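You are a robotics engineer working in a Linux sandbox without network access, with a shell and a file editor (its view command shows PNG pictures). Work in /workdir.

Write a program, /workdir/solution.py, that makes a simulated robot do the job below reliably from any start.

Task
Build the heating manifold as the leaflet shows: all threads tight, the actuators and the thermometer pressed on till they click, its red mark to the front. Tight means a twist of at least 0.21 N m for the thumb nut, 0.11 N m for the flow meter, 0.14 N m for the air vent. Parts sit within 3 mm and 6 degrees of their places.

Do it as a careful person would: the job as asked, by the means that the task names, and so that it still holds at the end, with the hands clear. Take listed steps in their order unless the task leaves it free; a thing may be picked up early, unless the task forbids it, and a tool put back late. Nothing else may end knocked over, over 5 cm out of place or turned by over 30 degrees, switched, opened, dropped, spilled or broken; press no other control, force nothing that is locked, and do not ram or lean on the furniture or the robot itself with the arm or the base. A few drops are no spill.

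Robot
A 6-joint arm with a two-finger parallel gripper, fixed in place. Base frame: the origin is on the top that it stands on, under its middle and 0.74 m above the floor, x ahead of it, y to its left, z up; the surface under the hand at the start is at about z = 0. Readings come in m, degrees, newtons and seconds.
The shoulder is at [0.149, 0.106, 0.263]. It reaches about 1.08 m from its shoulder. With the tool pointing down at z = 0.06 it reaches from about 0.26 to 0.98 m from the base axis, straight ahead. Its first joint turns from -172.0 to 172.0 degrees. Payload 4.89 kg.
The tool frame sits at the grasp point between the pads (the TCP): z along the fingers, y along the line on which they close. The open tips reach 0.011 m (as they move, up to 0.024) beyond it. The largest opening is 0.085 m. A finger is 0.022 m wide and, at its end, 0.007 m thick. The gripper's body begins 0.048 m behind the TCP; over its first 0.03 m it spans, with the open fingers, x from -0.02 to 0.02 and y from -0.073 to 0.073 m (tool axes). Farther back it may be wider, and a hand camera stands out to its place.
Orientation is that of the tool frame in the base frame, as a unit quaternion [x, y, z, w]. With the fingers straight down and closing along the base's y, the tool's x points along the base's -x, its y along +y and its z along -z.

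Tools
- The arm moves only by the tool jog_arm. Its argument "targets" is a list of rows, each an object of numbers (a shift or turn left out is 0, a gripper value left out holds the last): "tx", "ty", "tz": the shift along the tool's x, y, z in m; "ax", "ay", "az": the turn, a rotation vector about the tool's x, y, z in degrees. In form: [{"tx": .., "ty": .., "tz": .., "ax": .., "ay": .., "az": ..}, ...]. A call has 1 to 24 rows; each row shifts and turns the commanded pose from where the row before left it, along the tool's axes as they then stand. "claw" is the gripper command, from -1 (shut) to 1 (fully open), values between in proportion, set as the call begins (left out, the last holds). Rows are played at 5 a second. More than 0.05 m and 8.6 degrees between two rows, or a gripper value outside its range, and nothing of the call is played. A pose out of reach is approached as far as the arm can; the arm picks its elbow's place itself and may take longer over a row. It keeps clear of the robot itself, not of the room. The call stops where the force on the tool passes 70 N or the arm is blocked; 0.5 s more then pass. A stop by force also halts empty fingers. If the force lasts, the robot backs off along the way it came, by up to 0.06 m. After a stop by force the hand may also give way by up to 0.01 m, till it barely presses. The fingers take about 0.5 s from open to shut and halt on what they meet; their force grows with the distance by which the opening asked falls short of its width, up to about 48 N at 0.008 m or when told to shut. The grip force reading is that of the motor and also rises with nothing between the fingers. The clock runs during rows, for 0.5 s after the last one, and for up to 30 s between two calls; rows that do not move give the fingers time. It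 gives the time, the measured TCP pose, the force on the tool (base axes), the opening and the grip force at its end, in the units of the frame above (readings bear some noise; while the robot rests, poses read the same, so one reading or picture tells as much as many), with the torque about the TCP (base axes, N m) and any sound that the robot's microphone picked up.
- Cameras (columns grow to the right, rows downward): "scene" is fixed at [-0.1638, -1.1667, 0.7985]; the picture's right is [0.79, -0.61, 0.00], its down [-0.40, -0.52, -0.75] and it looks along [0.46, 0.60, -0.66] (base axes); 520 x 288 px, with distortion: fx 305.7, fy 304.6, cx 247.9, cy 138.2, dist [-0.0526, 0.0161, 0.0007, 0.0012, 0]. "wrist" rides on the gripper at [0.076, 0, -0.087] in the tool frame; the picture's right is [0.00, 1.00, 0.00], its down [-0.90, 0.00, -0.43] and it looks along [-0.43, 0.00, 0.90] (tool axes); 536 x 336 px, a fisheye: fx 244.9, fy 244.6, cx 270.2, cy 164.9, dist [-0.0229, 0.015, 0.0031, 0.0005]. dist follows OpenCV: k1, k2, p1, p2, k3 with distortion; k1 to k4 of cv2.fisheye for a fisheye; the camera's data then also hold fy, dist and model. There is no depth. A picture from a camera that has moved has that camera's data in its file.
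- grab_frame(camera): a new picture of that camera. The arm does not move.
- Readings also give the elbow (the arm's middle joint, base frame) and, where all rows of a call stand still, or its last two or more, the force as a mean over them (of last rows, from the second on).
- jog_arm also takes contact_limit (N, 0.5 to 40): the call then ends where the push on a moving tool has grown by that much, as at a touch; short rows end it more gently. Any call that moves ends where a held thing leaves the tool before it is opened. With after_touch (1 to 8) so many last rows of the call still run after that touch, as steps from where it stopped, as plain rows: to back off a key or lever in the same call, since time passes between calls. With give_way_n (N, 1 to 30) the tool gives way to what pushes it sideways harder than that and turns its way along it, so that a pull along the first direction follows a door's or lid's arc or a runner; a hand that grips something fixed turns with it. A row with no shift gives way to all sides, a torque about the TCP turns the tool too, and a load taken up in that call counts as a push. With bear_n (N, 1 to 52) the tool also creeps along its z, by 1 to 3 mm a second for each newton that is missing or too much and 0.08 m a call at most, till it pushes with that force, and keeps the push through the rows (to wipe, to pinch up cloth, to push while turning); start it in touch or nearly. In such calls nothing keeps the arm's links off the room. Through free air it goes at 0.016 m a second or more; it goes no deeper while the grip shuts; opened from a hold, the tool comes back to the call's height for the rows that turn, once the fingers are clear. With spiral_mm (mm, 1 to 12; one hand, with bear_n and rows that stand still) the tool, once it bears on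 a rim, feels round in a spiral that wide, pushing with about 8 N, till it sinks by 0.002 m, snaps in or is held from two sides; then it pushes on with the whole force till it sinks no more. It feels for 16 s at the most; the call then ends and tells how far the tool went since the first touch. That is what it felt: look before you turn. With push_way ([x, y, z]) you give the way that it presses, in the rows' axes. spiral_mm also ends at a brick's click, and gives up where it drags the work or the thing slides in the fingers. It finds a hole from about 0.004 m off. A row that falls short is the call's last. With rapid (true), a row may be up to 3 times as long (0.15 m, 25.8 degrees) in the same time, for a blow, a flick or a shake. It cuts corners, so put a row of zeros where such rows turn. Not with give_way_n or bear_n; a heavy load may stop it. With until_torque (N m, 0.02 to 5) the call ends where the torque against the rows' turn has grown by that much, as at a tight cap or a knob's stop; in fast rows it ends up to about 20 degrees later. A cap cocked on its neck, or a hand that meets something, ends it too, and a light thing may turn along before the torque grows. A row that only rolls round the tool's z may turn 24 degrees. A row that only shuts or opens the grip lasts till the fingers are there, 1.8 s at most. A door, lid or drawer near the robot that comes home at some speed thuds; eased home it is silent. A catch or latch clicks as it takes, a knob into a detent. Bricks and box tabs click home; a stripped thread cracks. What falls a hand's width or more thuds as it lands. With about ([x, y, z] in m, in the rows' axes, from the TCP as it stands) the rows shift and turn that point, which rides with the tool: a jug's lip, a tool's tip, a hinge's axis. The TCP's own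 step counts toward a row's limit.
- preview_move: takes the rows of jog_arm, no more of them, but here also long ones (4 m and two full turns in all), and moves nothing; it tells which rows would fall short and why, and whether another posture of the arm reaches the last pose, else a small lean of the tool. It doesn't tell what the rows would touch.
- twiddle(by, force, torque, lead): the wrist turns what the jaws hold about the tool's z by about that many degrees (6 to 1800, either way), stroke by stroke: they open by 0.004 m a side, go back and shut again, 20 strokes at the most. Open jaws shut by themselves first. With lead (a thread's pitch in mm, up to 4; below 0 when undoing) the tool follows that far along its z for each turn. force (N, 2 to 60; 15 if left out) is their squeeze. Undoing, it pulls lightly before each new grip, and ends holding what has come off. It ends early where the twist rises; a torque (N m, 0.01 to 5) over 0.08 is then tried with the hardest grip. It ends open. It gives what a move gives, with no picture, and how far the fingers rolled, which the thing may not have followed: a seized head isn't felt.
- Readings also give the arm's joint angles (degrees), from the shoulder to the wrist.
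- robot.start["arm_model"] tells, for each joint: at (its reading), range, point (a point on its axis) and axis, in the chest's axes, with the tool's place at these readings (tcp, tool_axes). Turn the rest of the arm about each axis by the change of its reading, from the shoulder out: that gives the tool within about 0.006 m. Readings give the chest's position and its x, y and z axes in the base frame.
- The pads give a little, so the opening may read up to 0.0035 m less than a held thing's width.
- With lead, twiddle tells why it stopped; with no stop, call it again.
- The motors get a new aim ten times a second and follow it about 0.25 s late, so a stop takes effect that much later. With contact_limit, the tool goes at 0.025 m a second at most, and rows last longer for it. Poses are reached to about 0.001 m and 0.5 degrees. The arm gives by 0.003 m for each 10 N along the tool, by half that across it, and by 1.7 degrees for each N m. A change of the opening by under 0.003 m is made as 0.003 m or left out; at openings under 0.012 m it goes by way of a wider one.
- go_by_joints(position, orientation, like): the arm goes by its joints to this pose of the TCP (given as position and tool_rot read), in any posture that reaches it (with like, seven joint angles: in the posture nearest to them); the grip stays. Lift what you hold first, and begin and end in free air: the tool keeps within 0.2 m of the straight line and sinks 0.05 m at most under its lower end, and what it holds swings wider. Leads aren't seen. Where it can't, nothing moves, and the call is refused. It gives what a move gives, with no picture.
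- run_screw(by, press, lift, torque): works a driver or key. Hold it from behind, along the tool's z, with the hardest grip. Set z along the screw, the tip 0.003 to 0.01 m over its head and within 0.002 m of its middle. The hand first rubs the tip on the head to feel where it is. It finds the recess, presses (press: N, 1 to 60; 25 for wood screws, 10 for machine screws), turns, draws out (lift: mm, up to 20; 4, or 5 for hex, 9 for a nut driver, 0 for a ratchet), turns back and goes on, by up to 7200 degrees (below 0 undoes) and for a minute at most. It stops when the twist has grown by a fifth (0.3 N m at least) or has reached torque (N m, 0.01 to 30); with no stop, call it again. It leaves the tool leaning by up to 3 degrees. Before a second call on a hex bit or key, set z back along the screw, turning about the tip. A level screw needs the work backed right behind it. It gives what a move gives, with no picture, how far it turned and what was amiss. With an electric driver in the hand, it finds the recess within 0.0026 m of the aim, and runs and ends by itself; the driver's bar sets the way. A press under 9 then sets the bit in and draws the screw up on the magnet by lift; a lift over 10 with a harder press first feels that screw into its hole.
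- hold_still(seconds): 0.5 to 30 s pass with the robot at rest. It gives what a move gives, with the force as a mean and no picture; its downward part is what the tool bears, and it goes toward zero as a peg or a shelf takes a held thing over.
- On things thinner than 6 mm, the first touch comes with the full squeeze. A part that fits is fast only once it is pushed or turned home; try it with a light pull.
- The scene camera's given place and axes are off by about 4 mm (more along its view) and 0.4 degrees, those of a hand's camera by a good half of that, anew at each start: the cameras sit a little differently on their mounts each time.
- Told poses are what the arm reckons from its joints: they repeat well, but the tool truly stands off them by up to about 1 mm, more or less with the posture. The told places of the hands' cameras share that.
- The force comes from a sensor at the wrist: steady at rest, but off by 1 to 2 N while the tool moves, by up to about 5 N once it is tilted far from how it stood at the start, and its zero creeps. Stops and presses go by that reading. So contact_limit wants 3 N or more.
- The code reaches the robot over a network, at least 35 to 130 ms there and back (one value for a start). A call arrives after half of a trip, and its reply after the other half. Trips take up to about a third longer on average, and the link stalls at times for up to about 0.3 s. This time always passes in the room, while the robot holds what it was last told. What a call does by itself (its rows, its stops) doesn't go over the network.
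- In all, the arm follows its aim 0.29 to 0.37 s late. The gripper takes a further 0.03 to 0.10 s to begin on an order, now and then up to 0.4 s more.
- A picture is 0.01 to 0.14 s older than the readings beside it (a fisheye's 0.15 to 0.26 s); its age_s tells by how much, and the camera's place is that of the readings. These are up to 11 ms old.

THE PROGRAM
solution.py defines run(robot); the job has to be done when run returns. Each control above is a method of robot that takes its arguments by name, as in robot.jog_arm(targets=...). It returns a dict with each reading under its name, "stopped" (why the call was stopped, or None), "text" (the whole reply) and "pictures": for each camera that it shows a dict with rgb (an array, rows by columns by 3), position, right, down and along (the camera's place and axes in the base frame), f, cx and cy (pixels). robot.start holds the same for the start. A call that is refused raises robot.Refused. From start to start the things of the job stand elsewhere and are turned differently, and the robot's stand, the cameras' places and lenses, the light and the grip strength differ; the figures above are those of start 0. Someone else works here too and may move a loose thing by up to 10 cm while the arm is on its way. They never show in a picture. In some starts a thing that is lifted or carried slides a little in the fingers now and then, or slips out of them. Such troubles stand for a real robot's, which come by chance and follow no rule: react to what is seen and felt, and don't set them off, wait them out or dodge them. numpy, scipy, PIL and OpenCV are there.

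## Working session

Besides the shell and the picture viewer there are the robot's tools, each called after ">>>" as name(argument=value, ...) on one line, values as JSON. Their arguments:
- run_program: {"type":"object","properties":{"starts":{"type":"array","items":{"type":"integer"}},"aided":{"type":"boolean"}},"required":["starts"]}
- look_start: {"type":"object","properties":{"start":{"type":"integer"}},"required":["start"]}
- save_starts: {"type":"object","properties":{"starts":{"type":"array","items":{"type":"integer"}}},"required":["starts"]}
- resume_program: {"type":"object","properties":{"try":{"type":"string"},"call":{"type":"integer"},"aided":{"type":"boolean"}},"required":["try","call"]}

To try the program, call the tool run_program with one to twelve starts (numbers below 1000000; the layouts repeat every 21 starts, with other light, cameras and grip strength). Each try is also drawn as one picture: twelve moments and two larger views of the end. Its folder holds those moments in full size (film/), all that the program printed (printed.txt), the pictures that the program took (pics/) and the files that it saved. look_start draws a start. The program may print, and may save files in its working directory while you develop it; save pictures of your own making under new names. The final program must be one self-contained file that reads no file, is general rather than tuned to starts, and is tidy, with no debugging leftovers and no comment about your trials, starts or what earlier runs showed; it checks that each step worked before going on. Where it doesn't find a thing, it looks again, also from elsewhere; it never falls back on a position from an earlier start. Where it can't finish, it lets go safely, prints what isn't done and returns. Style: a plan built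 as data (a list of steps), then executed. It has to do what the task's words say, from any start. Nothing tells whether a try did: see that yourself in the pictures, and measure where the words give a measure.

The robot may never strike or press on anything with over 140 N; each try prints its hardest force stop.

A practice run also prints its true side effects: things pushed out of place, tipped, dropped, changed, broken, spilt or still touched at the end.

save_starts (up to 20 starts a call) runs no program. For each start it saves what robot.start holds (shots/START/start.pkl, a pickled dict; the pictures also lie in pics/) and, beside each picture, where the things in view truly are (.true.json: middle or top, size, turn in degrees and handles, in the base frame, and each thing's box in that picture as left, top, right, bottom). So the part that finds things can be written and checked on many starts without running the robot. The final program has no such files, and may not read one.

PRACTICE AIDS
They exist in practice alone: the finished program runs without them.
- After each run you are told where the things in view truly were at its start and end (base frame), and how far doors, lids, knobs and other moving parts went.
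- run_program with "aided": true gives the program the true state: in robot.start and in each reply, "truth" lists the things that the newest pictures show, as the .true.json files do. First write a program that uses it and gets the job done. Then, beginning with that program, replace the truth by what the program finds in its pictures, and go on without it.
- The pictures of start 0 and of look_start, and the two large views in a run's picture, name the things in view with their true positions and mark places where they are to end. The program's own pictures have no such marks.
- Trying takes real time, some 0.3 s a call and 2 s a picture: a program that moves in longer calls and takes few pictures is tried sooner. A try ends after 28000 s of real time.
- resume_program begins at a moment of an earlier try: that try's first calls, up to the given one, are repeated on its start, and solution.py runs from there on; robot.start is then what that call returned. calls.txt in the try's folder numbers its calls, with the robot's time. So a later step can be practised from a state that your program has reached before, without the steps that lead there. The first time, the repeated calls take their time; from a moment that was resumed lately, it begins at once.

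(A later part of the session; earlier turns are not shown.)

```bash
cd /workdir; cat src/00_head.py src/10_geometry.py src/20_models.py src/25_plan.py
```

```text
"""Builds the heating manifold as its leaflet shows."""
import contextlib
import copy
import functools
import itertools
import math
from collections import Counter, namedtuple

import cv2
import numpy as np
from scipy.spatial.transform import Rotation

# ---------------------------------------------------------------- geometry
# Lengths are in mm and angles in degrees. A pose is a 4 x 4 matrix.

X, Y, Z = np.eye(3)
RED, BLUE, BRASS, GREY, ANY, WOOD = range(6)


def unit(v):
    return v / np.maximum(np.linalg.norm(v, axis=-1, keepdims=True), 1e-9)


def wrap(angle):
    return (angle + 180.0) % 360.0 - 180.0


def turn(vector):
    """Rotation matrix of a rotation vector."""
    return cv2.Rodrigues(np.radians(np.asarray(vector, float)))[0]


def turn_of(R):
    return Rotation.from_matrix(R).as_rotvec(degrees=True)


def angle_between(a, b):
    return math.degrees(math.acos(np.clip(unit(a) @ unit(b), -1, 1)))


def swing(a, b):
    """The least rotation that takes direction a to direction b."""
    axis = np.cross(a, b)
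    if np.linalg.norm(axis) < 1e-9:
        axis = np.cross(a, X if abs(unit(a)[0]) < 0.9 else Y)
    return turn(unit(axis) * angle_between(a, b))


def heading(v):
    return math.degrees(math.atan2(v[1], v[0]))


def pose(p=(0, 0, 0), R=None):
    T = np.eye(4)
    T[:3, 3] = p
    if R is not None:
        T[:3, :3] = R
    return T


def flat(x, y, z, yaw=0.0):
    return pose((x, y, z), turn(Z * yaw))


def inverse(T):
    return pose(-T[:3, :3].T @ T[:3, 3], T[:3, :3].T)


def apply(T, points):
    return np.asarray(points, float) @ T[:3, :3].T + T[:3, 3]


def shifted(T, shift):
    return pose(T[:3, 3] + shift, T[:3, :3])


def nudged(T, step):
    """T after a shift and a turn about its own origin, both in the outer frame's axes."""
    return pose(T[:3, 3] + step[:3], turn(step[3:6]) @ T[:3, :3])


def spread(a, b, gap):
    """Evenly spaced values strictly between a and b."""
    n = max(1, round(abs(b - a) / gap))
    return a + (np.arange(n) + 0.5) * (b - a) / n


def slab(origin, rays, low, high):
    """Where rays enter and leave the layer low..high of one coordinate."""
    rays = np.where(np.abs(rays) < 1e-9, 1e-9, rays)
    a, b = (low - origin) / rays, (high - origin) / rays
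    return np.minimum(a, b), np.maximum(a, b)


class Block:
    """A box. With drawn=False it hides and blocks things but lends no edges to a fit."""

    def __init__(self, xs, ys, zs, paint=ANY, drawn=True, at=None):
        self.low = np.array([min(xs), min(ys), min(zs)], float)
        self.high = np.array([max(xs), max(ys), max(zs)], float)
        self.paint, self.drawn = paint, drawn
        self.at = np.eye(4) if at is None else at

    def distance(self, points):
        out = np.maximum(self.low - points, points - self.high)
        return np.linalg.norm(np.maximum(out, 0), axis=-1) + np.minimum(out.max(-1), 0)

    def entry(self, eye, rays, shrink):
        shrink = np.minimum(shrink, (self.high - self.low) / 2)
        near, far = slab(eye, rays, self.low + shrink, self.high - shrink)
        near, far = near.max(-1), far.min(-1)
        return np.where((near < far) & (far > 0), near, np.inf)

    def edges(self, eye, gap):
        points, tangents = [], []
        for k in range(3):
            if self.high[k] - self.low[k] < 2:
                continue
            along = spread(self.low[k] + 0.7, self.high[k] - 0.7, gap)
            i, j = (k + 1) % 3, (k + 2) % 3
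            for a in {self.low[i], self.high[i]}:
                for b in {self.low[j], self.high[j]}:
                    line = np.empty((len(along), 3))
                    line[:, k], line[:, i], line[:, j] = along, a, b
                    points.append(line)
                    tangents.append(np.tile(np.eye(3)[k], (len(along), 1)))
        return np.vstack(points), np.vstack(tangents)

    def skin(self, gap):
        ticks = [np.linspace(a, b, max(2, math.ceil((b - a) / gap) + 1)) for a, b in zip(self.low, self.high)]
        grid = np.stack(np.meshgrid(*ticks), -1).reshape(-1, 3)
        return grid[self.distance(grid) > -1e-6]


class Round:
    """A cylinder or tube along z. rims tells which of its two ends show as edges."""

    def __init__(self, radius, zs, paint=ANY, bore=0.0, rims=(True, True), drawn=True, at=None):
        self.radius, self.bore, self.zs = radius, bore, zs
        self.low, self.high = np.array([-radius, -radius, zs[0]]), np.array([radius, radius, zs[1]])
        self.paint, self.rims, self.drawn = paint, rims, drawn
        self.at = np.eye(4) if at is None else at

    def distance(self, points):
        side = np.hypot(points[..., 0], points[..., 1]) - self.radius
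        end = np.maximum(self.zs[0] - points[..., 2], points[..., 2] - self.zs[1])
        return np.hypot(np.maximum(side, 0), np.maximum(end, 0)) + np.minimum(np.maximum(side, end), 0)

    def entry(self, eye, rays, shrink):
        a = rays[:, 0] ** 2 + rays[:, 1] ** 2 + 1e-12
        middle = -(rays[:, :2] @ eye[:2]) / a
        miss = eye[:2] @ eye[:2] - a * middle ** 2
        near, far = slab(eye[2], rays[:, 2], self.zs[0] + shrink, self.zs[1] - shrink)
        half = np.sqrt(np.maximum((self.radius - shrink) ** 2 - miss, 0) / a)
        near, far = np.maximum(near, middle - half), np.minimum(far, middle + half)
        if self.bore and shrink >= 0:
            half = np.sqrt(np.maximum((self.bore + shrink) ** 2 - miss, 0) / a)
            near = np.where(np.abs(near - middle) < half, middle + half, near)
        return np.where((near < far) & (far > 0), near, np.inf)

    def edges(self, eye, gap):
        points, tangents = [np.empty((0, 3))], [np.empty((0, 3))]
        for z, shows in zip(self.zs, self.rims):
            for radius in (self.radius, self.bore):
                if shows and radius:
                    a = spread(0, 2 * np.pi, min(gap / radius, 0.4))
                    points.append(np.c_[radius * np.cos(a), radius * np.sin(a), np.full(len(a), z)])
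                    tangents.append(np.c_[-np.sin(a), np.cos(a), 0 * a])
        off = math.hypot(eye[0], eye[1])
        if off > self.radius + 1 and self.zs[1] - self.zs[0] > 2.5:
            zs = spread(*self.zs, gap)
            for side in (-1, 1):
                a = math.atan2(eye[1], eye[0]) + side * math.acos(self.radius / off)
                points.append(np.c_[np.tile([self.radius * math.cos(a), self.radius * math.sin(a)], (len(zs), 1)), zs])
                tangents.append(np.tile(Z, (len(zs), 1)))
        return np.vstack(points), np.vstack(tangents)

    def skin(self, gap):
        a = spread(0, 2 * np.pi, min(gap / self.radius, 0.5))
        zs = np.linspace(*self.zs, max(2, math.ceil((self.zs[1] - self.zs[0]) / gap) + 1))
        return np.vstack([np.c_[self.radius * np.cos(a), self.radius * np.sin(a), np.full(len(a), z)] for z in zs])


def placed(solids, T, drawn=True):
    """Copies of the solids, carried along by T."""
    out = [copy.copy(solid) for solid in solids]
    for solid in out:
        solid.at, solid.drawn = T @ solid.at, solid.drawn and drawn
    return out


def skin_of(solids, gap):
    return np.vstack([apply(solid.at, solid.skin(gap)) for solid in solids])


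def first_hit(solids, eye, rays, shrink=0.0):
    """For each ray, how far off the first solid is and its index (-1 for none)."""
    depth, index = np.full(len(rays), np.inf), np.full(len(rays), -1)
    for k, solid in enumerate(solids):
        R = solid.at[:3, :3]
        t = solid.entry((eye - solid.at[:3, 3]) @ R, rays @ R, shrink)
        index[t < depth] = k
        depth = np.minimum(depth, t)
    return depth, index


class Crowd:
    """Many solids, with quick ways to single out those that matter."""

    def __init__(self, solids):
        self.solids = list(solids)
        middles = np.array([apply(solid.at, (solid.low + solid.high) / 2) for solid in self.solids])
        halves = np.array([np.abs(solid.at[:3, :3]) @ (solid.high - solid.low) / 2 for solid in self.solids])
        self.low, self.high = middles - halves, middles + halves

    def _gaps(self, low, high):
        """For each solid, a lower bound on its distance from a box."""
        return np.linalg.norm(np.maximum(np.maximum(self.low - high, low - self.high), 0), axis=-1)

    def in_line(self, eye, point, radius):
        """The solids that may show in front of or behind a ball."""
        line = point + np.arange(-np.linalg.norm(point - eye), 120, 20)[:, None, None] * unit(point - eye)
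        return [self.solids[k] for k in np.flatnonzero(self._gaps(line, line).min(0) < radius + 10)]

    def _distances(self, k, points):
        solid = self.solids[k]
        return solid.distance((points - solid.at[:3, 3]) @ solid.at[:3, :3])

    def room(self, points):
        """For each point, its distance from the nearest solid."""
        return np.min([self._distances(k, points) for k in range(len(self.solids))], axis=0)

    def tops(self, points, below):
        """For each point, the top of the highest solid over or under it that ends below some height."""
        heights = np.zeros(len(points))
        near = np.all((self.low < points.max(0))[:, :2] & (self.high > points.min(0))[:, :2], axis=1)
        for k in np.flatnonzero(near & (self.high[:, 2] < below)):
            over = self._distances(k, points * (1, 1, 0) + Z * self.high[k, 2]) < 0.2
            heights = np.maximum(heights, over * self.high[k, 2])
        return heights

    def clearance(self, points, enough):
        """The least distance between the points and the solids, up to enough."""
        gaps = self._gaps(points.min(0), points.max(0))
        for k in np.argsort(gaps):
            if gaps[k] > max(enough, 0):
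                break
            enough = min(enough, self._distances(k, points).min())
        return enough
# ---------------------------------------------------------------- the things
# The kit's frame lies on the table under the plate's middle, x to the back, y to the left.

def tip_reach(opening):
    """How far the finger tips reach beyond the TCP."""
    return math.sqrt(57.5 ** 2 - (opening / 2 - 5.5) ** 2) - 32.7


def hand_solids(opening, with_camera=True):
    """The hand in the tool frame."""
    y, tip = opening / 2, tip_reach(opening)
    solids = [Block((-20, 20), (-38, 38), (-80, -48))]
    for s in (-1, 1):
        solids += [Block((-11, 11), (s * y, s * (y + 7.5)), (tip - 38, tip)),
                   Block((-8, 8), (s * y, s * (y + 14)), (tip - 38, tip - 17)),
                   Block((-19, 19), (s * y, s * (y + 16)), (-50, tip - 38)),
                   Block((-14, 14), (s * y, s * (y + 32)), (tip - 60, tip - 42)),
                   Block((-19, 19), (s * 20, s * max(66, y + 32)), (-92, tip - 58))]
    if with_camera:
        solids += [Round(40, (-290, -78)), Block((62, 100), (-20, 20), (-120, -80)), Block((-58, -35), (-22, 22), (-128, -82))]
    return solids


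BOARD_TOP, CRADLE_TOP, BAR_HEIGHT = 12.0, 35.0, 36.0
TABLE = Block((-430, 362), (-610, 630), (-30, 0))
BOARD = Block((-168, 168), (-430, 448), (0, BOARD_TOP))
RACK = Block((-150, 150), (-209.5, -181.5), (BOARD_TOP, 27), WOOD)
LEAFLET = Block((0, 130), (-200, 225), (0, 315), at=pose((175, 0, 0), turn(Y * 30)))
CRADLES = [Block((x - 12, x + 12), (y - 27, y + 27), (BOARD_TOP, 47), WOOD) for x in (-107, 121) for y in (244.5, 324.5)]
ROBOT_STAND = [Block((-100, 152), (-219, 132), (64, 102)), Round(105, (0, 64)), Round(30, (100, 900), at=pose((-60, -180, 0)))]


def plate_solids():
    solids = [Block((-94.5, 94.5), (-150, 150), (BOARD_TOP, 16), GREY)]
    for e, paint in ((-1, BLUE), (1, RED)):
        solids += [Block((e * 77, e * 91.3), (-30, 30), (16, 16.01), paint),
                   Block((-71.8, 71.8), (e * 103.2, e * 144.8), (16, 41.2), GREY),
                   Block((-26, 26), (e * 103.2, e * 127), (41.2, 61.3), GREY),
                   Round(3.9, (61.3, 97), GREY, at=pose((0, e * 115, 0)))]
        for f in (-1, 1):
            solids += [Block((e * 63.8, e * 72.1), (f * 103.2, f * 127), (41.2, 52.6), paint),
                       Block((e * 24, e * 31.4), (f * 136.4, f * 145), (41.2, 51), paint),
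                       Block((e * 58.5, e * 66), (f * 136.4, f * 145), (41.2, 51), paint)]
    return solids


def bar_solids(paint, first_port, other_ports):
    """A bar lies along x with its union toward +x."""
    lengthwise = pose((0, 0, 18), turn(Y * 90))
    solids = [Block((-135, 135), (-18, 18), (3, 33)), Block((-135, 135), (-15, 15), (0, BAR_HEIGHT), GREY),
              Block((-86.5, 86.5), (-18.05, 18.05), (14.1, 21.9), paint),
              Round(14, (135, 161), BRASS, drawn=False, at=lengthwise), Round(12, (-141, -135), BRASS, drawn=False, at=lengthwise)]
    solids += [Block((e * 99, e * 102), (-15.05, 15.05), (30, BAR_HEIGHT + 0.05), paint) for e in (-1, 1)]
    for x in (75, 25, -25, -75):
        solids += placed(first_port if x == 75 else other_ports, pose((x, 0, BAR_HEIGHT)))
        solids += [Round(9, (-18, 0), BRASS, drawn=False, at=pose((x, 0, 0)))]
    return solids


class Kind:
    """A sort of part, in a frame at the middle of its foot.

    The fingers close along its y, on the stretch hold = (width, from z, to z). symmetry is the least
    turn about z that leaves it alike (0: any); a reversible part is the same upside down. marks are
    regions whose colour tells which way round it lies. It is gripped by asking for squeeze less than its
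    width, fitted with the hand leaning by most_lean at the most, and may be put down at the tilts in rests."""

    def __init__(self, name, solids, paint, hold, symmetry=0, reversible=False, in_rack=None, marks=(), squeeze=9, most_lean=62, rests=(0,)):
        self.name, self.solids, self.paint, self.hold = name, solids, paint, hold
        self.symmetry, self.reversible, self.in_rack = symmetry, reversible, in_rack
        self.squeeze, self.most_lean, self.rests = squeeze, most_lean, rests
        self.skin = skin_of(solids, 5)
        low, high = self.skin.min(0), self.skin.max(0)
        self.long = high[0] - low[0] > 100
        self.middle = np.array([0, 0, (max(low[2], 0) + high[2]) / 2])
        self.radius = np.linalg.norm(self.skin - self.middle, axis=1).max()
        self.halo = Block(*zip(low - 4, high + 4)).skin(np.prod(high - low + 8) ** (1 / 3) / 10)
        self.probes = np.vstack([self.halo] + [apply(s.at, (s.low + s.high) / 4 + s.skin(12) / 2) for s in solids if s.paint in (RED, BLUE)]
                                + [mark.skin(3) for mark in marks])
        self.paints = np.array([solid.paint for solid in solids] + [paint])


PLATE = Kind("base plate", plate_solids(), GREY, None, symmetry=360)
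BOSS = [Round(11.1, (0, 10), BRASS, bore=8.8)]
VALVE = [Round(14.3, (0, 10), BRASS), Round(12.2, (10, 12), BRASS, rims=(False, True)), Round(1.5, (12, 15), GREY, drawn=False)]
UNION = [Block((146, 158), (-7, 7), (14, 24))]
FLOW_BAR = Kind("flow bar", bar_solids(RED, [Round(8.9, (0, 15.7), BRASS, bore=5.5)], BOSS), GREY, (36, 13, 33), symmetry=360, marks=UNION)
RETURN_BAR = Kind("return bar", bar_solids(BLUE, BOSS, VALVE), GREY, (36, 13, 33), symmetry=360, marks=UNION)
BARS = (FLOW_BAR, RETURN_BAR)
STRAP = Kind("clamp strap", [Block((-67, 67), (-12, 12), (12.5, 12.5), GREY), Round(4.1, (12.5, 12.51), GREY, rims=(False, True)),
                             Block((-67, 67), (-12, 12), (8, 12.4), GREY, drawn=False)]
             + [Block((e * 64, e * 67), (-12, 12), (0, 8), drawn=False) for e in (-1, 1)], GREY, (24, 3, 12.5), symmetry=180)
NUT = Kind("thumb nut", [Round(8, (0, 6), BRASS, bore=3.8), Round(14.9, (6, 16), BRASS, bore=3.8)], BRASS, (29.5, 6.5, 16),
           most_lean=22, rests=(0, 15, 30, 60, 90))
METER = Kind("flow meter", [Round(8, (0, 8), BRASS, drawn=False), Round(10, (8, 15), BRASS, drawn=False), Round(10.7, (15, 32), GREY),
                            Round(7, (32, 52), GREY, rims=(False, False)), Round(7, (52, 61), rims=(False, True))], GREY, (21.4, 23, 32),
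             in_rack=19, most_lean=3, rests=(0, 90))
LOCK_RING = Kind("lock ring", [Round(15, (0, 22), RED, bore=12.3)], RED, (30, 7, 22), reversible=True, squeeze=5, rests=(0, 15, 90))
VENT = Kind("air vent", [Round(8, (0, 8), BRASS), Round(10.3, (8, 16), BRASS, drawn=False), Round(15, (16, 47.6), BRASS),
                         Round(12.8, (47.6, 50), BRASS, rims=(False, True)), Round(4.3, (50, 58), GREY)], BRASS, (30, 31, 47.6),
            in_rack=19, most_lean=3, rests=(0, 90))
THERMOMETER = Kind("thermometer", [Round(5, (0, 14.5), BRASS), Round(20, (14.5, 25)), Round(18.6, (24, 25.2), GREY, rims=(False, True)),
                                   Round(1.5, (25, 25.4), rims=(False, True))], GREY, (40, 16, 25.2),
                   symmetry=360, in_rack=15, most_lean=22, rests=(44, 60, 75))
ADAPTER = Kind("adapter ring", [Round(21.6, (0, 3), GREY, bore=14.9), Round(17.4, (3, 12), GREY, bore=14.9)], GREY, (34.8, 4.5, 12),
               squeeze=5, most_lean=22, rests=(0, 15, 30, 45, 60))
ACTUATOR = Kind("valve actuator", [Round(21.7, (0, 16), GREY), Round(21.7, (16, 43), GREY, rims=(False, False)),
                                   Round(19.2, (43, 47.4), GREY, rims=(False, True)), Round(8.6, (47.4, 50.6), BLUE)], GREY, (43.4, 26, 43),
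                most_lean=52, rests=(0, 15, 90))
# ---------------------------------------------------------------- the plan
# A step brings a part to its seat, given in the frame of its host. Coming down, the part meets what it
# goes over at the height entry above the seat and comes to a halt at halt; from there it may have to be
# screwed or pressed home.

Step = namedtuple("Step", "kind host seat entry halt finish", defaults=(0, None))
Screw = namedtuple("Screw", "lead torque")
Press = namedtuple("Press", "forces")
CLICK = Press((32, 42, 52))
CIRCUITS = (25, -25, -75)

PLAN = [
    Step(FLOW_BAR, PLATE, flat(45, 0, 41.2, 90), entry=20),
    Step(RETURN_BAR, PLATE, flat(-45, 0, 41.2, 90), entry=20),
    *[Step(STRAP, PLATE, flat(0, y, 69.2), entry=22) for y in (115, -115)],
    *[Step(NUT, PLATE, flat(0, y, 82), entry=15, halt=7.5, finish=Screw(1.25, 0.36)) for y in (115, -115)],
    *[Step(METER, FLOW_BAR, flat(x, 0, 39), entry=7, halt=6, finish=Screw(2, 0.24)) for x in CIRCUITS],
    *[Step(LOCK_RING, FLOW_BAR, flat(x, 0, 36), entry=65) for x in CIRCUITS],
    Step(VENT, RETURN_BAR, flat(75, 0, 39), entry=7, halt=6, finish=Screw(2, 0.28)),
    Step(THERMOMETER, FLOW_BAR, flat(75, 0, 39.7, 90), entry=12, halt=11, finish=CLICK),
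    *[Step(ADAPTER, RETURN_BAR, flat(x, 0, 36), entry=15) for x in CIRCUITS],
    *[Step(ACTUATOR, RETURN_BAR, flat(x, 0, 40), entry=11, halt=2, finish=CLICK) for x in CIRCUITS],
]
PARTS = Counter(step.kind for step in PLAN)
```

```bash
cd /workdir; cat src/35_bench.py src/40_arm.py
```

```text
# ---------------------------------------------------------------- what lies where

SURE, LIKELY = 0.7, 0.55


class Thing:
    """A part at the pose T. score tells how well the pictures bore that out."""

    def __init__(self, kind, T, score=1.0):
        self.kind, self.T, self.score = kind, T, score
        self.seated = self.fitted = False

    @property
    def middle(self):
        return apply(self.T, self.kind.middle)

    @property
    def tilt(self):
        return angle_between(self.T[:3, 2], Z)


def leeway(kind):
    """The bars mirror what is around them, which lowers their scores."""
    return 0.08 * (kind in BARS)


def both_ways(kind, places):
    return places + [place @ flat(0, 0, 0, 180) for place in places if kind.symmetry == 360]


def find_plate(views):
    """The plate's pose on the table, or None."""
    chart = Chart(views, [unexplained(view, ROBOT_STAND) for view in views], np.eye(4), ((-300, 1100), (-1100, 1100)), 25, 8)
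    best = (0.5, None)
    for place in both_ways(PLATE, chart.best(chart.shapes(PLATE), 6, 80, 80)):
        T = shifted(place, -Z * chart.height)
        sighting = Sighting(views, PLATE, T, Crowd(ROBOT_STAND))
        T = sighting.fit(sighting.align(T, 16)[1], (10, 10, 0, 0, 0, 3), (7, 5, 2.5))
        best = max(best, (sighting.score(T), T), key=lambda pair: pair[0])
    return best[1]


class Bench:
    """The kit, and the parts that have been found on and around it."""

    def __init__(self, kit):
        self.kit = kit
        self.plate = Thing(PLATE, kit)
        self.things, self.barred = [], []
        self.supports = Crowd(placed([BOARD, RACK] + CRADLES + PLATE.solids, kit))

    def mark_fitted(self, thing):
        thing.fitted = True
        self.supports = Crowd(self.supports.solids + placed(thing.kind.solids, thing.T))

    def move_manifold(self, change):
        for thing in [self.plate] + self.things:
            if thing.fitted or thing is self.plate:
                thing.T = change @ thing.T

    def allows(self, T):
        """Whether the arm reaches a tool pose, and has not failed to get to one much like it."""
        return reachable(T) and not any(alike(shifted(T, Z * (B - T)[2, 3]), B, 20, 14) for B in self.barred)

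    def crowd(self, without=(), floor=True):
        solids = ROBOT_STAND + placed([LEAFLET, RACK] + CRADLES + [TABLE, BOARD] * floor, self.kit)
        for thing in [self.plate] + self.things:
            if thing not in without:
                solids = solids + placed(thing.kind.solids, thing.T)
        return Crowd(solids)

    def loose(self, kind):
        """The parts of a kind that are still to be fitted, the most upright first."""
        return sorted((thing for thing in self.things if thing.kind is kind and not thing.fitted), key=lambda thing: (not thing.seated, thing.tilt // 5))

    def missing(self, wanted):
        return Counter(wanted) - Counter(thing.kind for thing in self.things)

    def ground(self, points):
        """The height of what lies under each point of a part."""
        return self.supports.tops(points, max(points[:, 2].mean() + 8, RACK.high[2] + 1))

    def free_spots(self, radius, crowd):
        """Level places with room for a part and the hand, the best first."""
        spots = apply(self.kit, np.mgrid[-300:260:25, -500:510:25, 0:1].reshape(3, -1).T)
        heights = np.array([self.supports.tops(spots + turn(Z * a) @ X * (radius + 15), 30) for a in range(0, 360, 30)])
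        spots[:, 2] = heights[0]
        room = np.minimum(crowd.room(spots + Z * 10) - radius, 70)
        costs = 0.1 * np.abs(np.linalg.norm((spots - SHOULDER)[:, :2], axis=1) - 480) + 0.08 * np.linalg.norm(spots - self.kit[:3, 3], axis=1) - room
        good = (np.ptp(heights, axis=0) == 0) & (room > 20)
        return [spot for spot in spots[good][np.argsort(costs[good])] if Posture(spot + Z * 30, -Z).strain == 0]

    def resting(self, kind, T):
        """T, raised or lowered till the part stands on the table, in the rack or in its cradle."""
        x, y = apply(inverse(self.kit), T[:3, 3])[:2]
        if T[2, 2] > 0.99 and kind.in_rack and RACK.distance(np.array([x, y, 20])) < 0:
            return shifted(T, Z * (kind.in_rack - T[2, 3]))
        if T[2, 2] > 0.99 and kind in BARS and any(c.low[1] < y < c.high[1] for c in CRADLES):
            return shifted(T, Z * (CRADLE_TOP - T[2, 3]))
        points = apply(T, kind.skin)
        return shifted(T, Z * np.max(self.ground(points) - points[:, 2]))

    def _laid(self, kind, R, eye, point):
        """The part turned by R and resting with its middle on a line of sight."""
        for _ in range(2):
            T = self.resting(kind, pose(point - R @ kind.middle, R))
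            point = eye + (point - eye) * (apply(T, kind.middle)[2] - eye[2]) / (point[2] - eye[2])
        return pose(point - R @ kind.middle, R)

    def _oddness(self, kind, T, others):
        """How much speaks against a part resting at T, other than upright."""
        points, tilt = apply(T, kind.skin), angle_between(T[:3, 2], Z)
        if min(tilt, 180 - tilt) < (3 if kind.long else 12):
            return 0.15
        heights, out = points[:, 2] - self.ground(points), points - apply(T, kind.middle)
        feet = out[heights < heights.min() + 2] @ unit(T[:3, 2] * (1, 1, 0))
        propped = np.ptp(self.ground(points + 5 * unit(out))) > 0 or others.clearance(points, 3) < 3
        steady = propped or feet.min() < 3 and feet.max() > -3
        return 0.01 * np.clip(abs(heights.min()) - 3, 0, 6) + (0 if steady else 0.1)

    def identify(self, views, kind, place, others, any_way):
        """The best score and pose for a part whose middle shows near place: upright, turned as place is, or any way."""
        sighting = Sighting(views, kind, place @ pose(-kind.middle), others)
        if not sighting.views:
            return 0.0, place
        eye, point, R, spin = sighting.views[0].eye, place[:3, 3], place[:3, :3], 5 * kind.long
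        match, T = sighting.align(self._laid(kind, swing(R[:, 2], Z) @ R, eye, point), 16)
        if match < (0.25 if any_way else 0.5):
            return 0.0, T
        T = sighting.fit(self.resting(kind, T), (6, 6, 0, 0, 0, spin), (5, 3))
        level = sighting.fit(self.resting(kind, T), (3, 3, 0, 0, 0, spin), (2.5,))
        in_rack = kind.in_rack and abs(level[2, 3] - kind.in_rack) < 0.1
        found = [(sighting.score(level) + (0.08 if in_rack else 0.02), level)]
        if any_way and not kind.long and not kind.reversible:
            T = sighting.align(self._laid(kind, turn(Y * 180), eye, point), 12)[1]
            T = sighting.fit(self.resting(kind, T), (5, 5, 0, 0, 0, 0), (5, 3, 2.5))
            found.append((sighting.score(T), T))
        if any_way and (found[0][0] > 0.48 or not kind.long):
            if kind.long:
                turns = [level[:3, :3] @ turn(v) for v in (Y * 6, -Y * 6, X * 15, -X * 15, X * 90, -X * 90)]
            else:
                turns = [turn(Z * a) @ turn(Y * tilt) for tilt in np.arange(22.5, 91 if kind.reversible else 160, 22.5)
                         for a in spread(0, 360, 30 / math.sin(math.radians(tilt)))]
            point = (point + apply(level, kind.middle)) / 2
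            rough = sorted((sighting.align(self._laid(kind, R, eye, point), 10) for R in turns), key=lambda pair: -pair[0])
            for T in [level, place @ pose(-kind.middle)] + [T for match, T in rough[:3 if kind.long else 6] if match > 0.45]:
                T = sighting.fit(T, (3, 3, 1.5, 6, 6, 6), (5, 3, 2))
                T = sighting.fit(T, (3, 3, 1.5, 6, 6, 6), (3, 2))
                found.append((sighting.score(T) - self._oddness(kind, T, others), T))
        score, T = max(found, key=lambda pair: pair[0])
        return score, T @ pose(2 * kind.middle, turn(Y * 180)) if kind.reversible and T[2, 2] < 0 else T

    def sits(self, thing, places, views, enough):
        """Whether the views show a part at one of some places on the manifold. If so, it is noted there."""
        sighting = Sighting(views, thing.kind, places[0], self.crowd(without=[thing], floor=False))
        fits = [sighting.fit(T, (1.5, 1.5, 0, 0, 0, thing.kind.long), reaches) for T in places for reaches in ((4, 2.5), (7, 4, 2.5))]
        T = max(fits, key=sighting.score)
        thing.score = sighting.score(T)
        thing.seated = thing.score > enough - leeway(thing.kind)
        if thing.seated:
            thing.T = T
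        return thing.seated

    def refresh(self, thing, views):
        """Fits a loose part anew. False if the views don't show it there."""
        kind, others = thing.kind, self.crowd(without=[thing], floor=False)
        if thing.seated:
            there = self.sits(thing, [thing.T], views, LIKELY - 0.1)
        else:
            thing.score, T = self.identify(views, kind, thing.T @ pose(kind.middle), others, True)
            there = thing.score > (LIKELY - 0.1 - leeway(kind) if np.linalg.norm(apply(T, kind.middle) - thing.middle) < 4 else LIKELY)
            thing.T = T if there else thing.T
        if there and kind is THERMOMETER:
            thing.T = next((T for T in (toward_mark(view, thing.T) for view in views[::-1]) if T is not None), thing.T)
        return there

    def search(self, views, wanted, extent=((-425, 357), (-605, 625))):
        """Adds the parts that the views show, up to the wanted number of each kind."""
        small, found = [kind for kind in wanted if not kind.long], []
        for kinds, any_way, enough in ((BARS, True, LIKELY), ((STRAP,), True, LIKELY), (small, False, SURE), (small, True, LIKELY)):
            missing = self.missing(wanted)
            kinds = [kind for kind in kinds if missing[kind]]
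            if not kinds:
                continue
            others, doubtful, found = self.crowd(floor=False), found, []
            weights = [unexplained(view, others.solids, view.looks_on(TABLE, self.kit)) for view in views]
            charts = [Chart(views, weights, self.kit, extent, z, 4) for z in ((70, 35) if kinds[0] in BARS else (20, 45))]
            for kind in kinds:
                if kind.long:
                    places = both_ways(kind, sum((chart.best(chart.shapes(kind), missing[kind] + 2, kind.radius) for chart in charts[:1 + (kind in BARS)]), []))
                else:
                    count = sum(missing[other] for other in kinds if other.paint == kind.paint) + (3 if any_way else 14)
                    places = charts[0].best(np.vstack([chart.spots(kind.paint) for chart in charts]), count)
                    places += [T @ pose(kind.middle) for score, T, other in doubtful
                               if other is kind and score > LIKELY and self._has_room(kind, T)][:missing[kind]]
                found += [self.identify(views, kind, place, others, any_way) + (kind,) for place in places]
            found.sort(key=lambda entry: -entry[0])
            for score, T, kind in found:
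                if score > enough - leeway(kind) and self.missing(wanted)[kind] and self._has_room(kind, T):
                    self.things.append(Thing(kind, T, score))

    def _has_room(self, kind, T):
        """Whether a part at T would be clear of those already known."""
        core = apply(T, kind.middle + 0.6 * (kind.skin - kind.middle))
        return all(Crowd(placed(thing.kind.solids, thing.T)).clearance(core, 1) > 0 for thing in self.things)
# ---------------------------------------------------------------- the arm

SHOULDER = np.array([60.0, 0.0, 263.0])
SIDE_STEP, WRIST_STEP, HAND_LENGTH = 134.0, 100.0, 242.0
SPAN = (168.0, 806.0)
MAX_ROLL = 160.0
PATIENCE = 3600.0


class Posture:
    """How the arm stands when its TCP is at p and the fingers point along way."""

    def __init__(self, p, way):
        wrist = p - HAND_LENGTH * way - SHOULDER
        first = math.atan2(wrist[1], wrist[0]) - math.asin(min(1.0, SIDE_STEP / math.hypot(wrist[0], wrist[1])))
        out, left = np.array([math.cos(first), math.sin(first), 0]), np.array([-math.sin(first), math.cos(first), 0])
        step = unit(np.array([-way[2] * left[1], way[2] * left[0], way[0] * left[1] - way[1] * left[0]]))
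        joint = wrist - WRIST_STEP * step
        self.zero_roll = -step
        self.links = SHOULDER + np.array([wrist, (wrist + joint) / 2, joint, joint - left * SIDE_STEP / 2, joint - left * SIDE_STEP])
        from_pole, span = math.degrees(first) + 103 + 0.02 * max(0, wrist @ out - 300), math.hypot(joint @ out, joint[2])
        self.possible = from_pole > 0 and joint @ out > 60 and SPAN[0] < span < SPAN[1]
        self.strain = 3 * max(0, 8 - from_pole) + 0.3 * max(0, SPAN[0] + 25 - span, span + 25 - SPAN[1])


def roll_of(T):
    """The last joint's angle at a tool pose."""
    zero = Posture(T[:3, 3], T[:3, 2]).zero_roll
    return math.degrees(math.atan2(-zero @ T[:3, 1], zero @ T[:3, 0]))


def rolled(p, way, roll):
    """The tool pose at p that points along way with the last joint at roll."""
    x = turn(way * roll) @ Posture(p, way).zero_roll
    return pose(p, np.array([x, np.cross(way, x), way]).T)


def in_reach(T):
    return Posture(T[:3, 3], T[:3, 2]).possible


def strain(T):
    """A cost for poses near the arm's limits."""
    return Posture(T[:3, 3], T[:3, 2]).strain


def alike(A, B, distance, angle):
    return np.linalg.norm((A - B)[:3, 3]) < distance and np.linalg.norm(turn_of(A[:3, :3].T @ B[:3, :3])) < angle


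def reachable(T):
    return in_reach(T) and abs(roll_of(T)) <= MAX_ROLL


def glide(A, B, step=46.0, bend=8.0):
    """Poses from A to B on a straight line; the last joint turns the way that keeps it in its range."""
    first, last = roll_of(A), roll_of(B)
    tilt = turn_of(swing(A[:3, 2], B[:3, 2]))
    count = max(1, math.ceil(np.linalg.norm(B[:3, 3] - A[:3, 3]) / step))
    while True:
        poses = [rolled(A[:3, 3] + s * (B[:3, 3] - A[:3, 3]), turn(s * tilt) @ A[:3, 2], first + s * (last - first))
                 for s in np.linspace(0, 1, count + 1)]
        most = max(np.linalg.norm(turn_of(a[:3, :3].T @ b[:3, :3])) for a, b in zip(poses, poses[1:]))
        if most <= bend:
            return poses[1:]
        count = math.ceil(count * most / bend)


def rows_through(start, poses):
    steps = [inverse(a) @ b for a, b in zip([start] + poses, poses)]
    return [dict(zip(("tx", "ty", "tz", "ax", "ay", "az"), np.round(np.r_[step[:3, 3] / 1000, turn_of(step[:3, :3])], 7).tolist()))
            for step in steps]


class Setback(Exception):
    """Something did not go as planned; the step may be tried anew."""


class NoWay(Setback):
    """The arm can't get to a pose."""


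class Missed(Setback):
    """A part could not be taken."""


class Jammed(Setback):
    """A part does not go down onto its seat."""


class Loose(Setback):
    """A part on its seat could not be made fast."""


class OutOfTime(Exception):
    """The job has taken far longer than it should."""


class Arm:
    """The robot's controls in mm and degrees, with the commanded pose kept track of."""

    def __init__(self, robot):
        self.robot = robot
        self.mount, self.gains = np.eye(4), np.ones(3)
        self.sounds, self.deadline = "", robot.start["clock"] + PATIENCE
        self._note(robot.start)
        self.aim = self.T

    def _note(self, reply):
        self.reply = reply
        self.T = pose(np.array(reply["position"]) * 1000, Rotation.from_quat(reply["tool_rot"]).as_matrix())
        self.opening, self.squeeze = reply["opening"] * 1000, reply["grip_force"]
        self.force = np.array(reply.get("mean force", reply["force"]), float)
        self.sounds += str(reply.get("heard", ""))
        if reply["clock"] > self.deadline:
            self.deadline = math.inf
            raise OutOfTime("the time is up")
        return reply

    def twiddle(self, **arguments):
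        reply = self._note(self.robot.twiddle(**arguments))
        self.aim = self.T
        return reply

    def can_follow(self, poses):
        some = [poses[k] for k in np.unique(np.linspace(0, len(poses) - 1, 24).round().astype(int))]
        return "fall short" not in self.robot.preview_move(targets=rows_through(self.aim, some))["text"]

    def jog(self, poses, opening=None, **options):
        """Plays a row for each pose. Returns why it stopped early, or None."""
        if opening is not None:
            options["claw"] = float(np.clip(opening / 42.5 - 1, -1, 1))
        for first in range(0, len(poses), 24):
            some = poses[first:first + 24]
            reply = self._note(self.robot.jog_arm(targets=rows_through(self.aim, some), **options))
            stopped = reply["stopped"] or ("out of reach" if "out of reach" in reply["text"] else None)
            self.aim = self.T if stopped or "bear_n" in options else some[-1]
            if stopped and "left the tool" in stopped:
                raise Setback("it slipped out of the fingers")
            if stopped:
                return stopped

    def follow(self, poses, opening=None, rest=1):
        stopped = self.jog(poses + [poses[-1]] * rest, opening)
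        if stopped:
            raise Setback("the arm stopped: " + stopped)

    def withdraw(self, T):
        """Goes straight to T; after a push, that takes a second go."""
        self.follow(glide(self.aim, T, step=15))
        if np.linalg.norm((self.T - T)[:3, 3]) > 2:
            self.aim = self.T
            self.follow(glide(self.aim, T, step=15))

    def feel_to(self, T, step=2.5, limit=5):
        """Moves to T till there is a touch, and tells whether there was one."""
        return bool(self.jog(glide(self.aim, T, step, 3) + [T], contact_limit=limit))

    def back_off(self, by):
        """Rises at least that far from where the tool stands."""
        self.aim, goal = self.T, self.T[2, 3] + by
        for _ in range(3):
            if self.T[2, 3] < goal:
                self.follow([shifted(self.aim, Z * (goal + 0.4 - self.T[2, 3]))])

    def advance(self, goal, way, free, beyond=0.0, point=(0, 0, 0)):
        """Feels its way along a line to goal and beyond. Returns how far short of goal it ends.

        Up to free mm before goal, it pauses to steer a point of the tool onto its line."""
        for left in free + np.array([6.5, 3.5, 1.5, 0]):
            self.aim = self.T
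            touched = self.feel_to(shifted(goal, -way * left), 5)
            if touched or np.linalg.norm(np.cross(apply(goal, point) - apply(self.T, point), way)) < 0.35:
                break
        if not touched:
            self.feel_to(shifted(self.aim, way * ((goal - self.T)[:3, 3] @ way + beyond)))
        return (goal - self.T)[:3, 3] @ way

    def roll_to(self, roll):
        """Turns the last joint alone."""
        by = roll - roll_of(self.aim)
        self.follow([self.aim @ flat(0, 0, 0, by * s) for s in np.linspace(0, 1, math.ceil(abs(by) / 23.5) + 2)[1:]])

    def swing_to(self, angle):
        """Turns the first joint alone."""
        by = angle - self.reply["joint angles"][0]
        self.follow([flat(*SHOULDER, by * s) @ pose(-SHOULDER) @ self.aim for s in np.linspace(0, 1, math.ceil(abs(by) / 2.5) + 2)[1:]], rest=0)

    def press(self, force, **options):
        """Pushes straight down with a force."""
        self.jog([self.aim] * 5, bear_n=force, push_way=(-self.aim[2, :3]).tolist(), **options)

    def claw(self, opening):
        self.jog([self.aim] * 2, opening)

    def grips(self):
        return self.squeeze > 8

    def holds(self, width):
        return self.grips() and -4.5 < self.opening - width < 2.5

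    def look(self):
        return View(self.robot.grab_frame(camera="wrist")["pictures"]["wrist"], self.mount, self.gains, self.T, self.opening)
```

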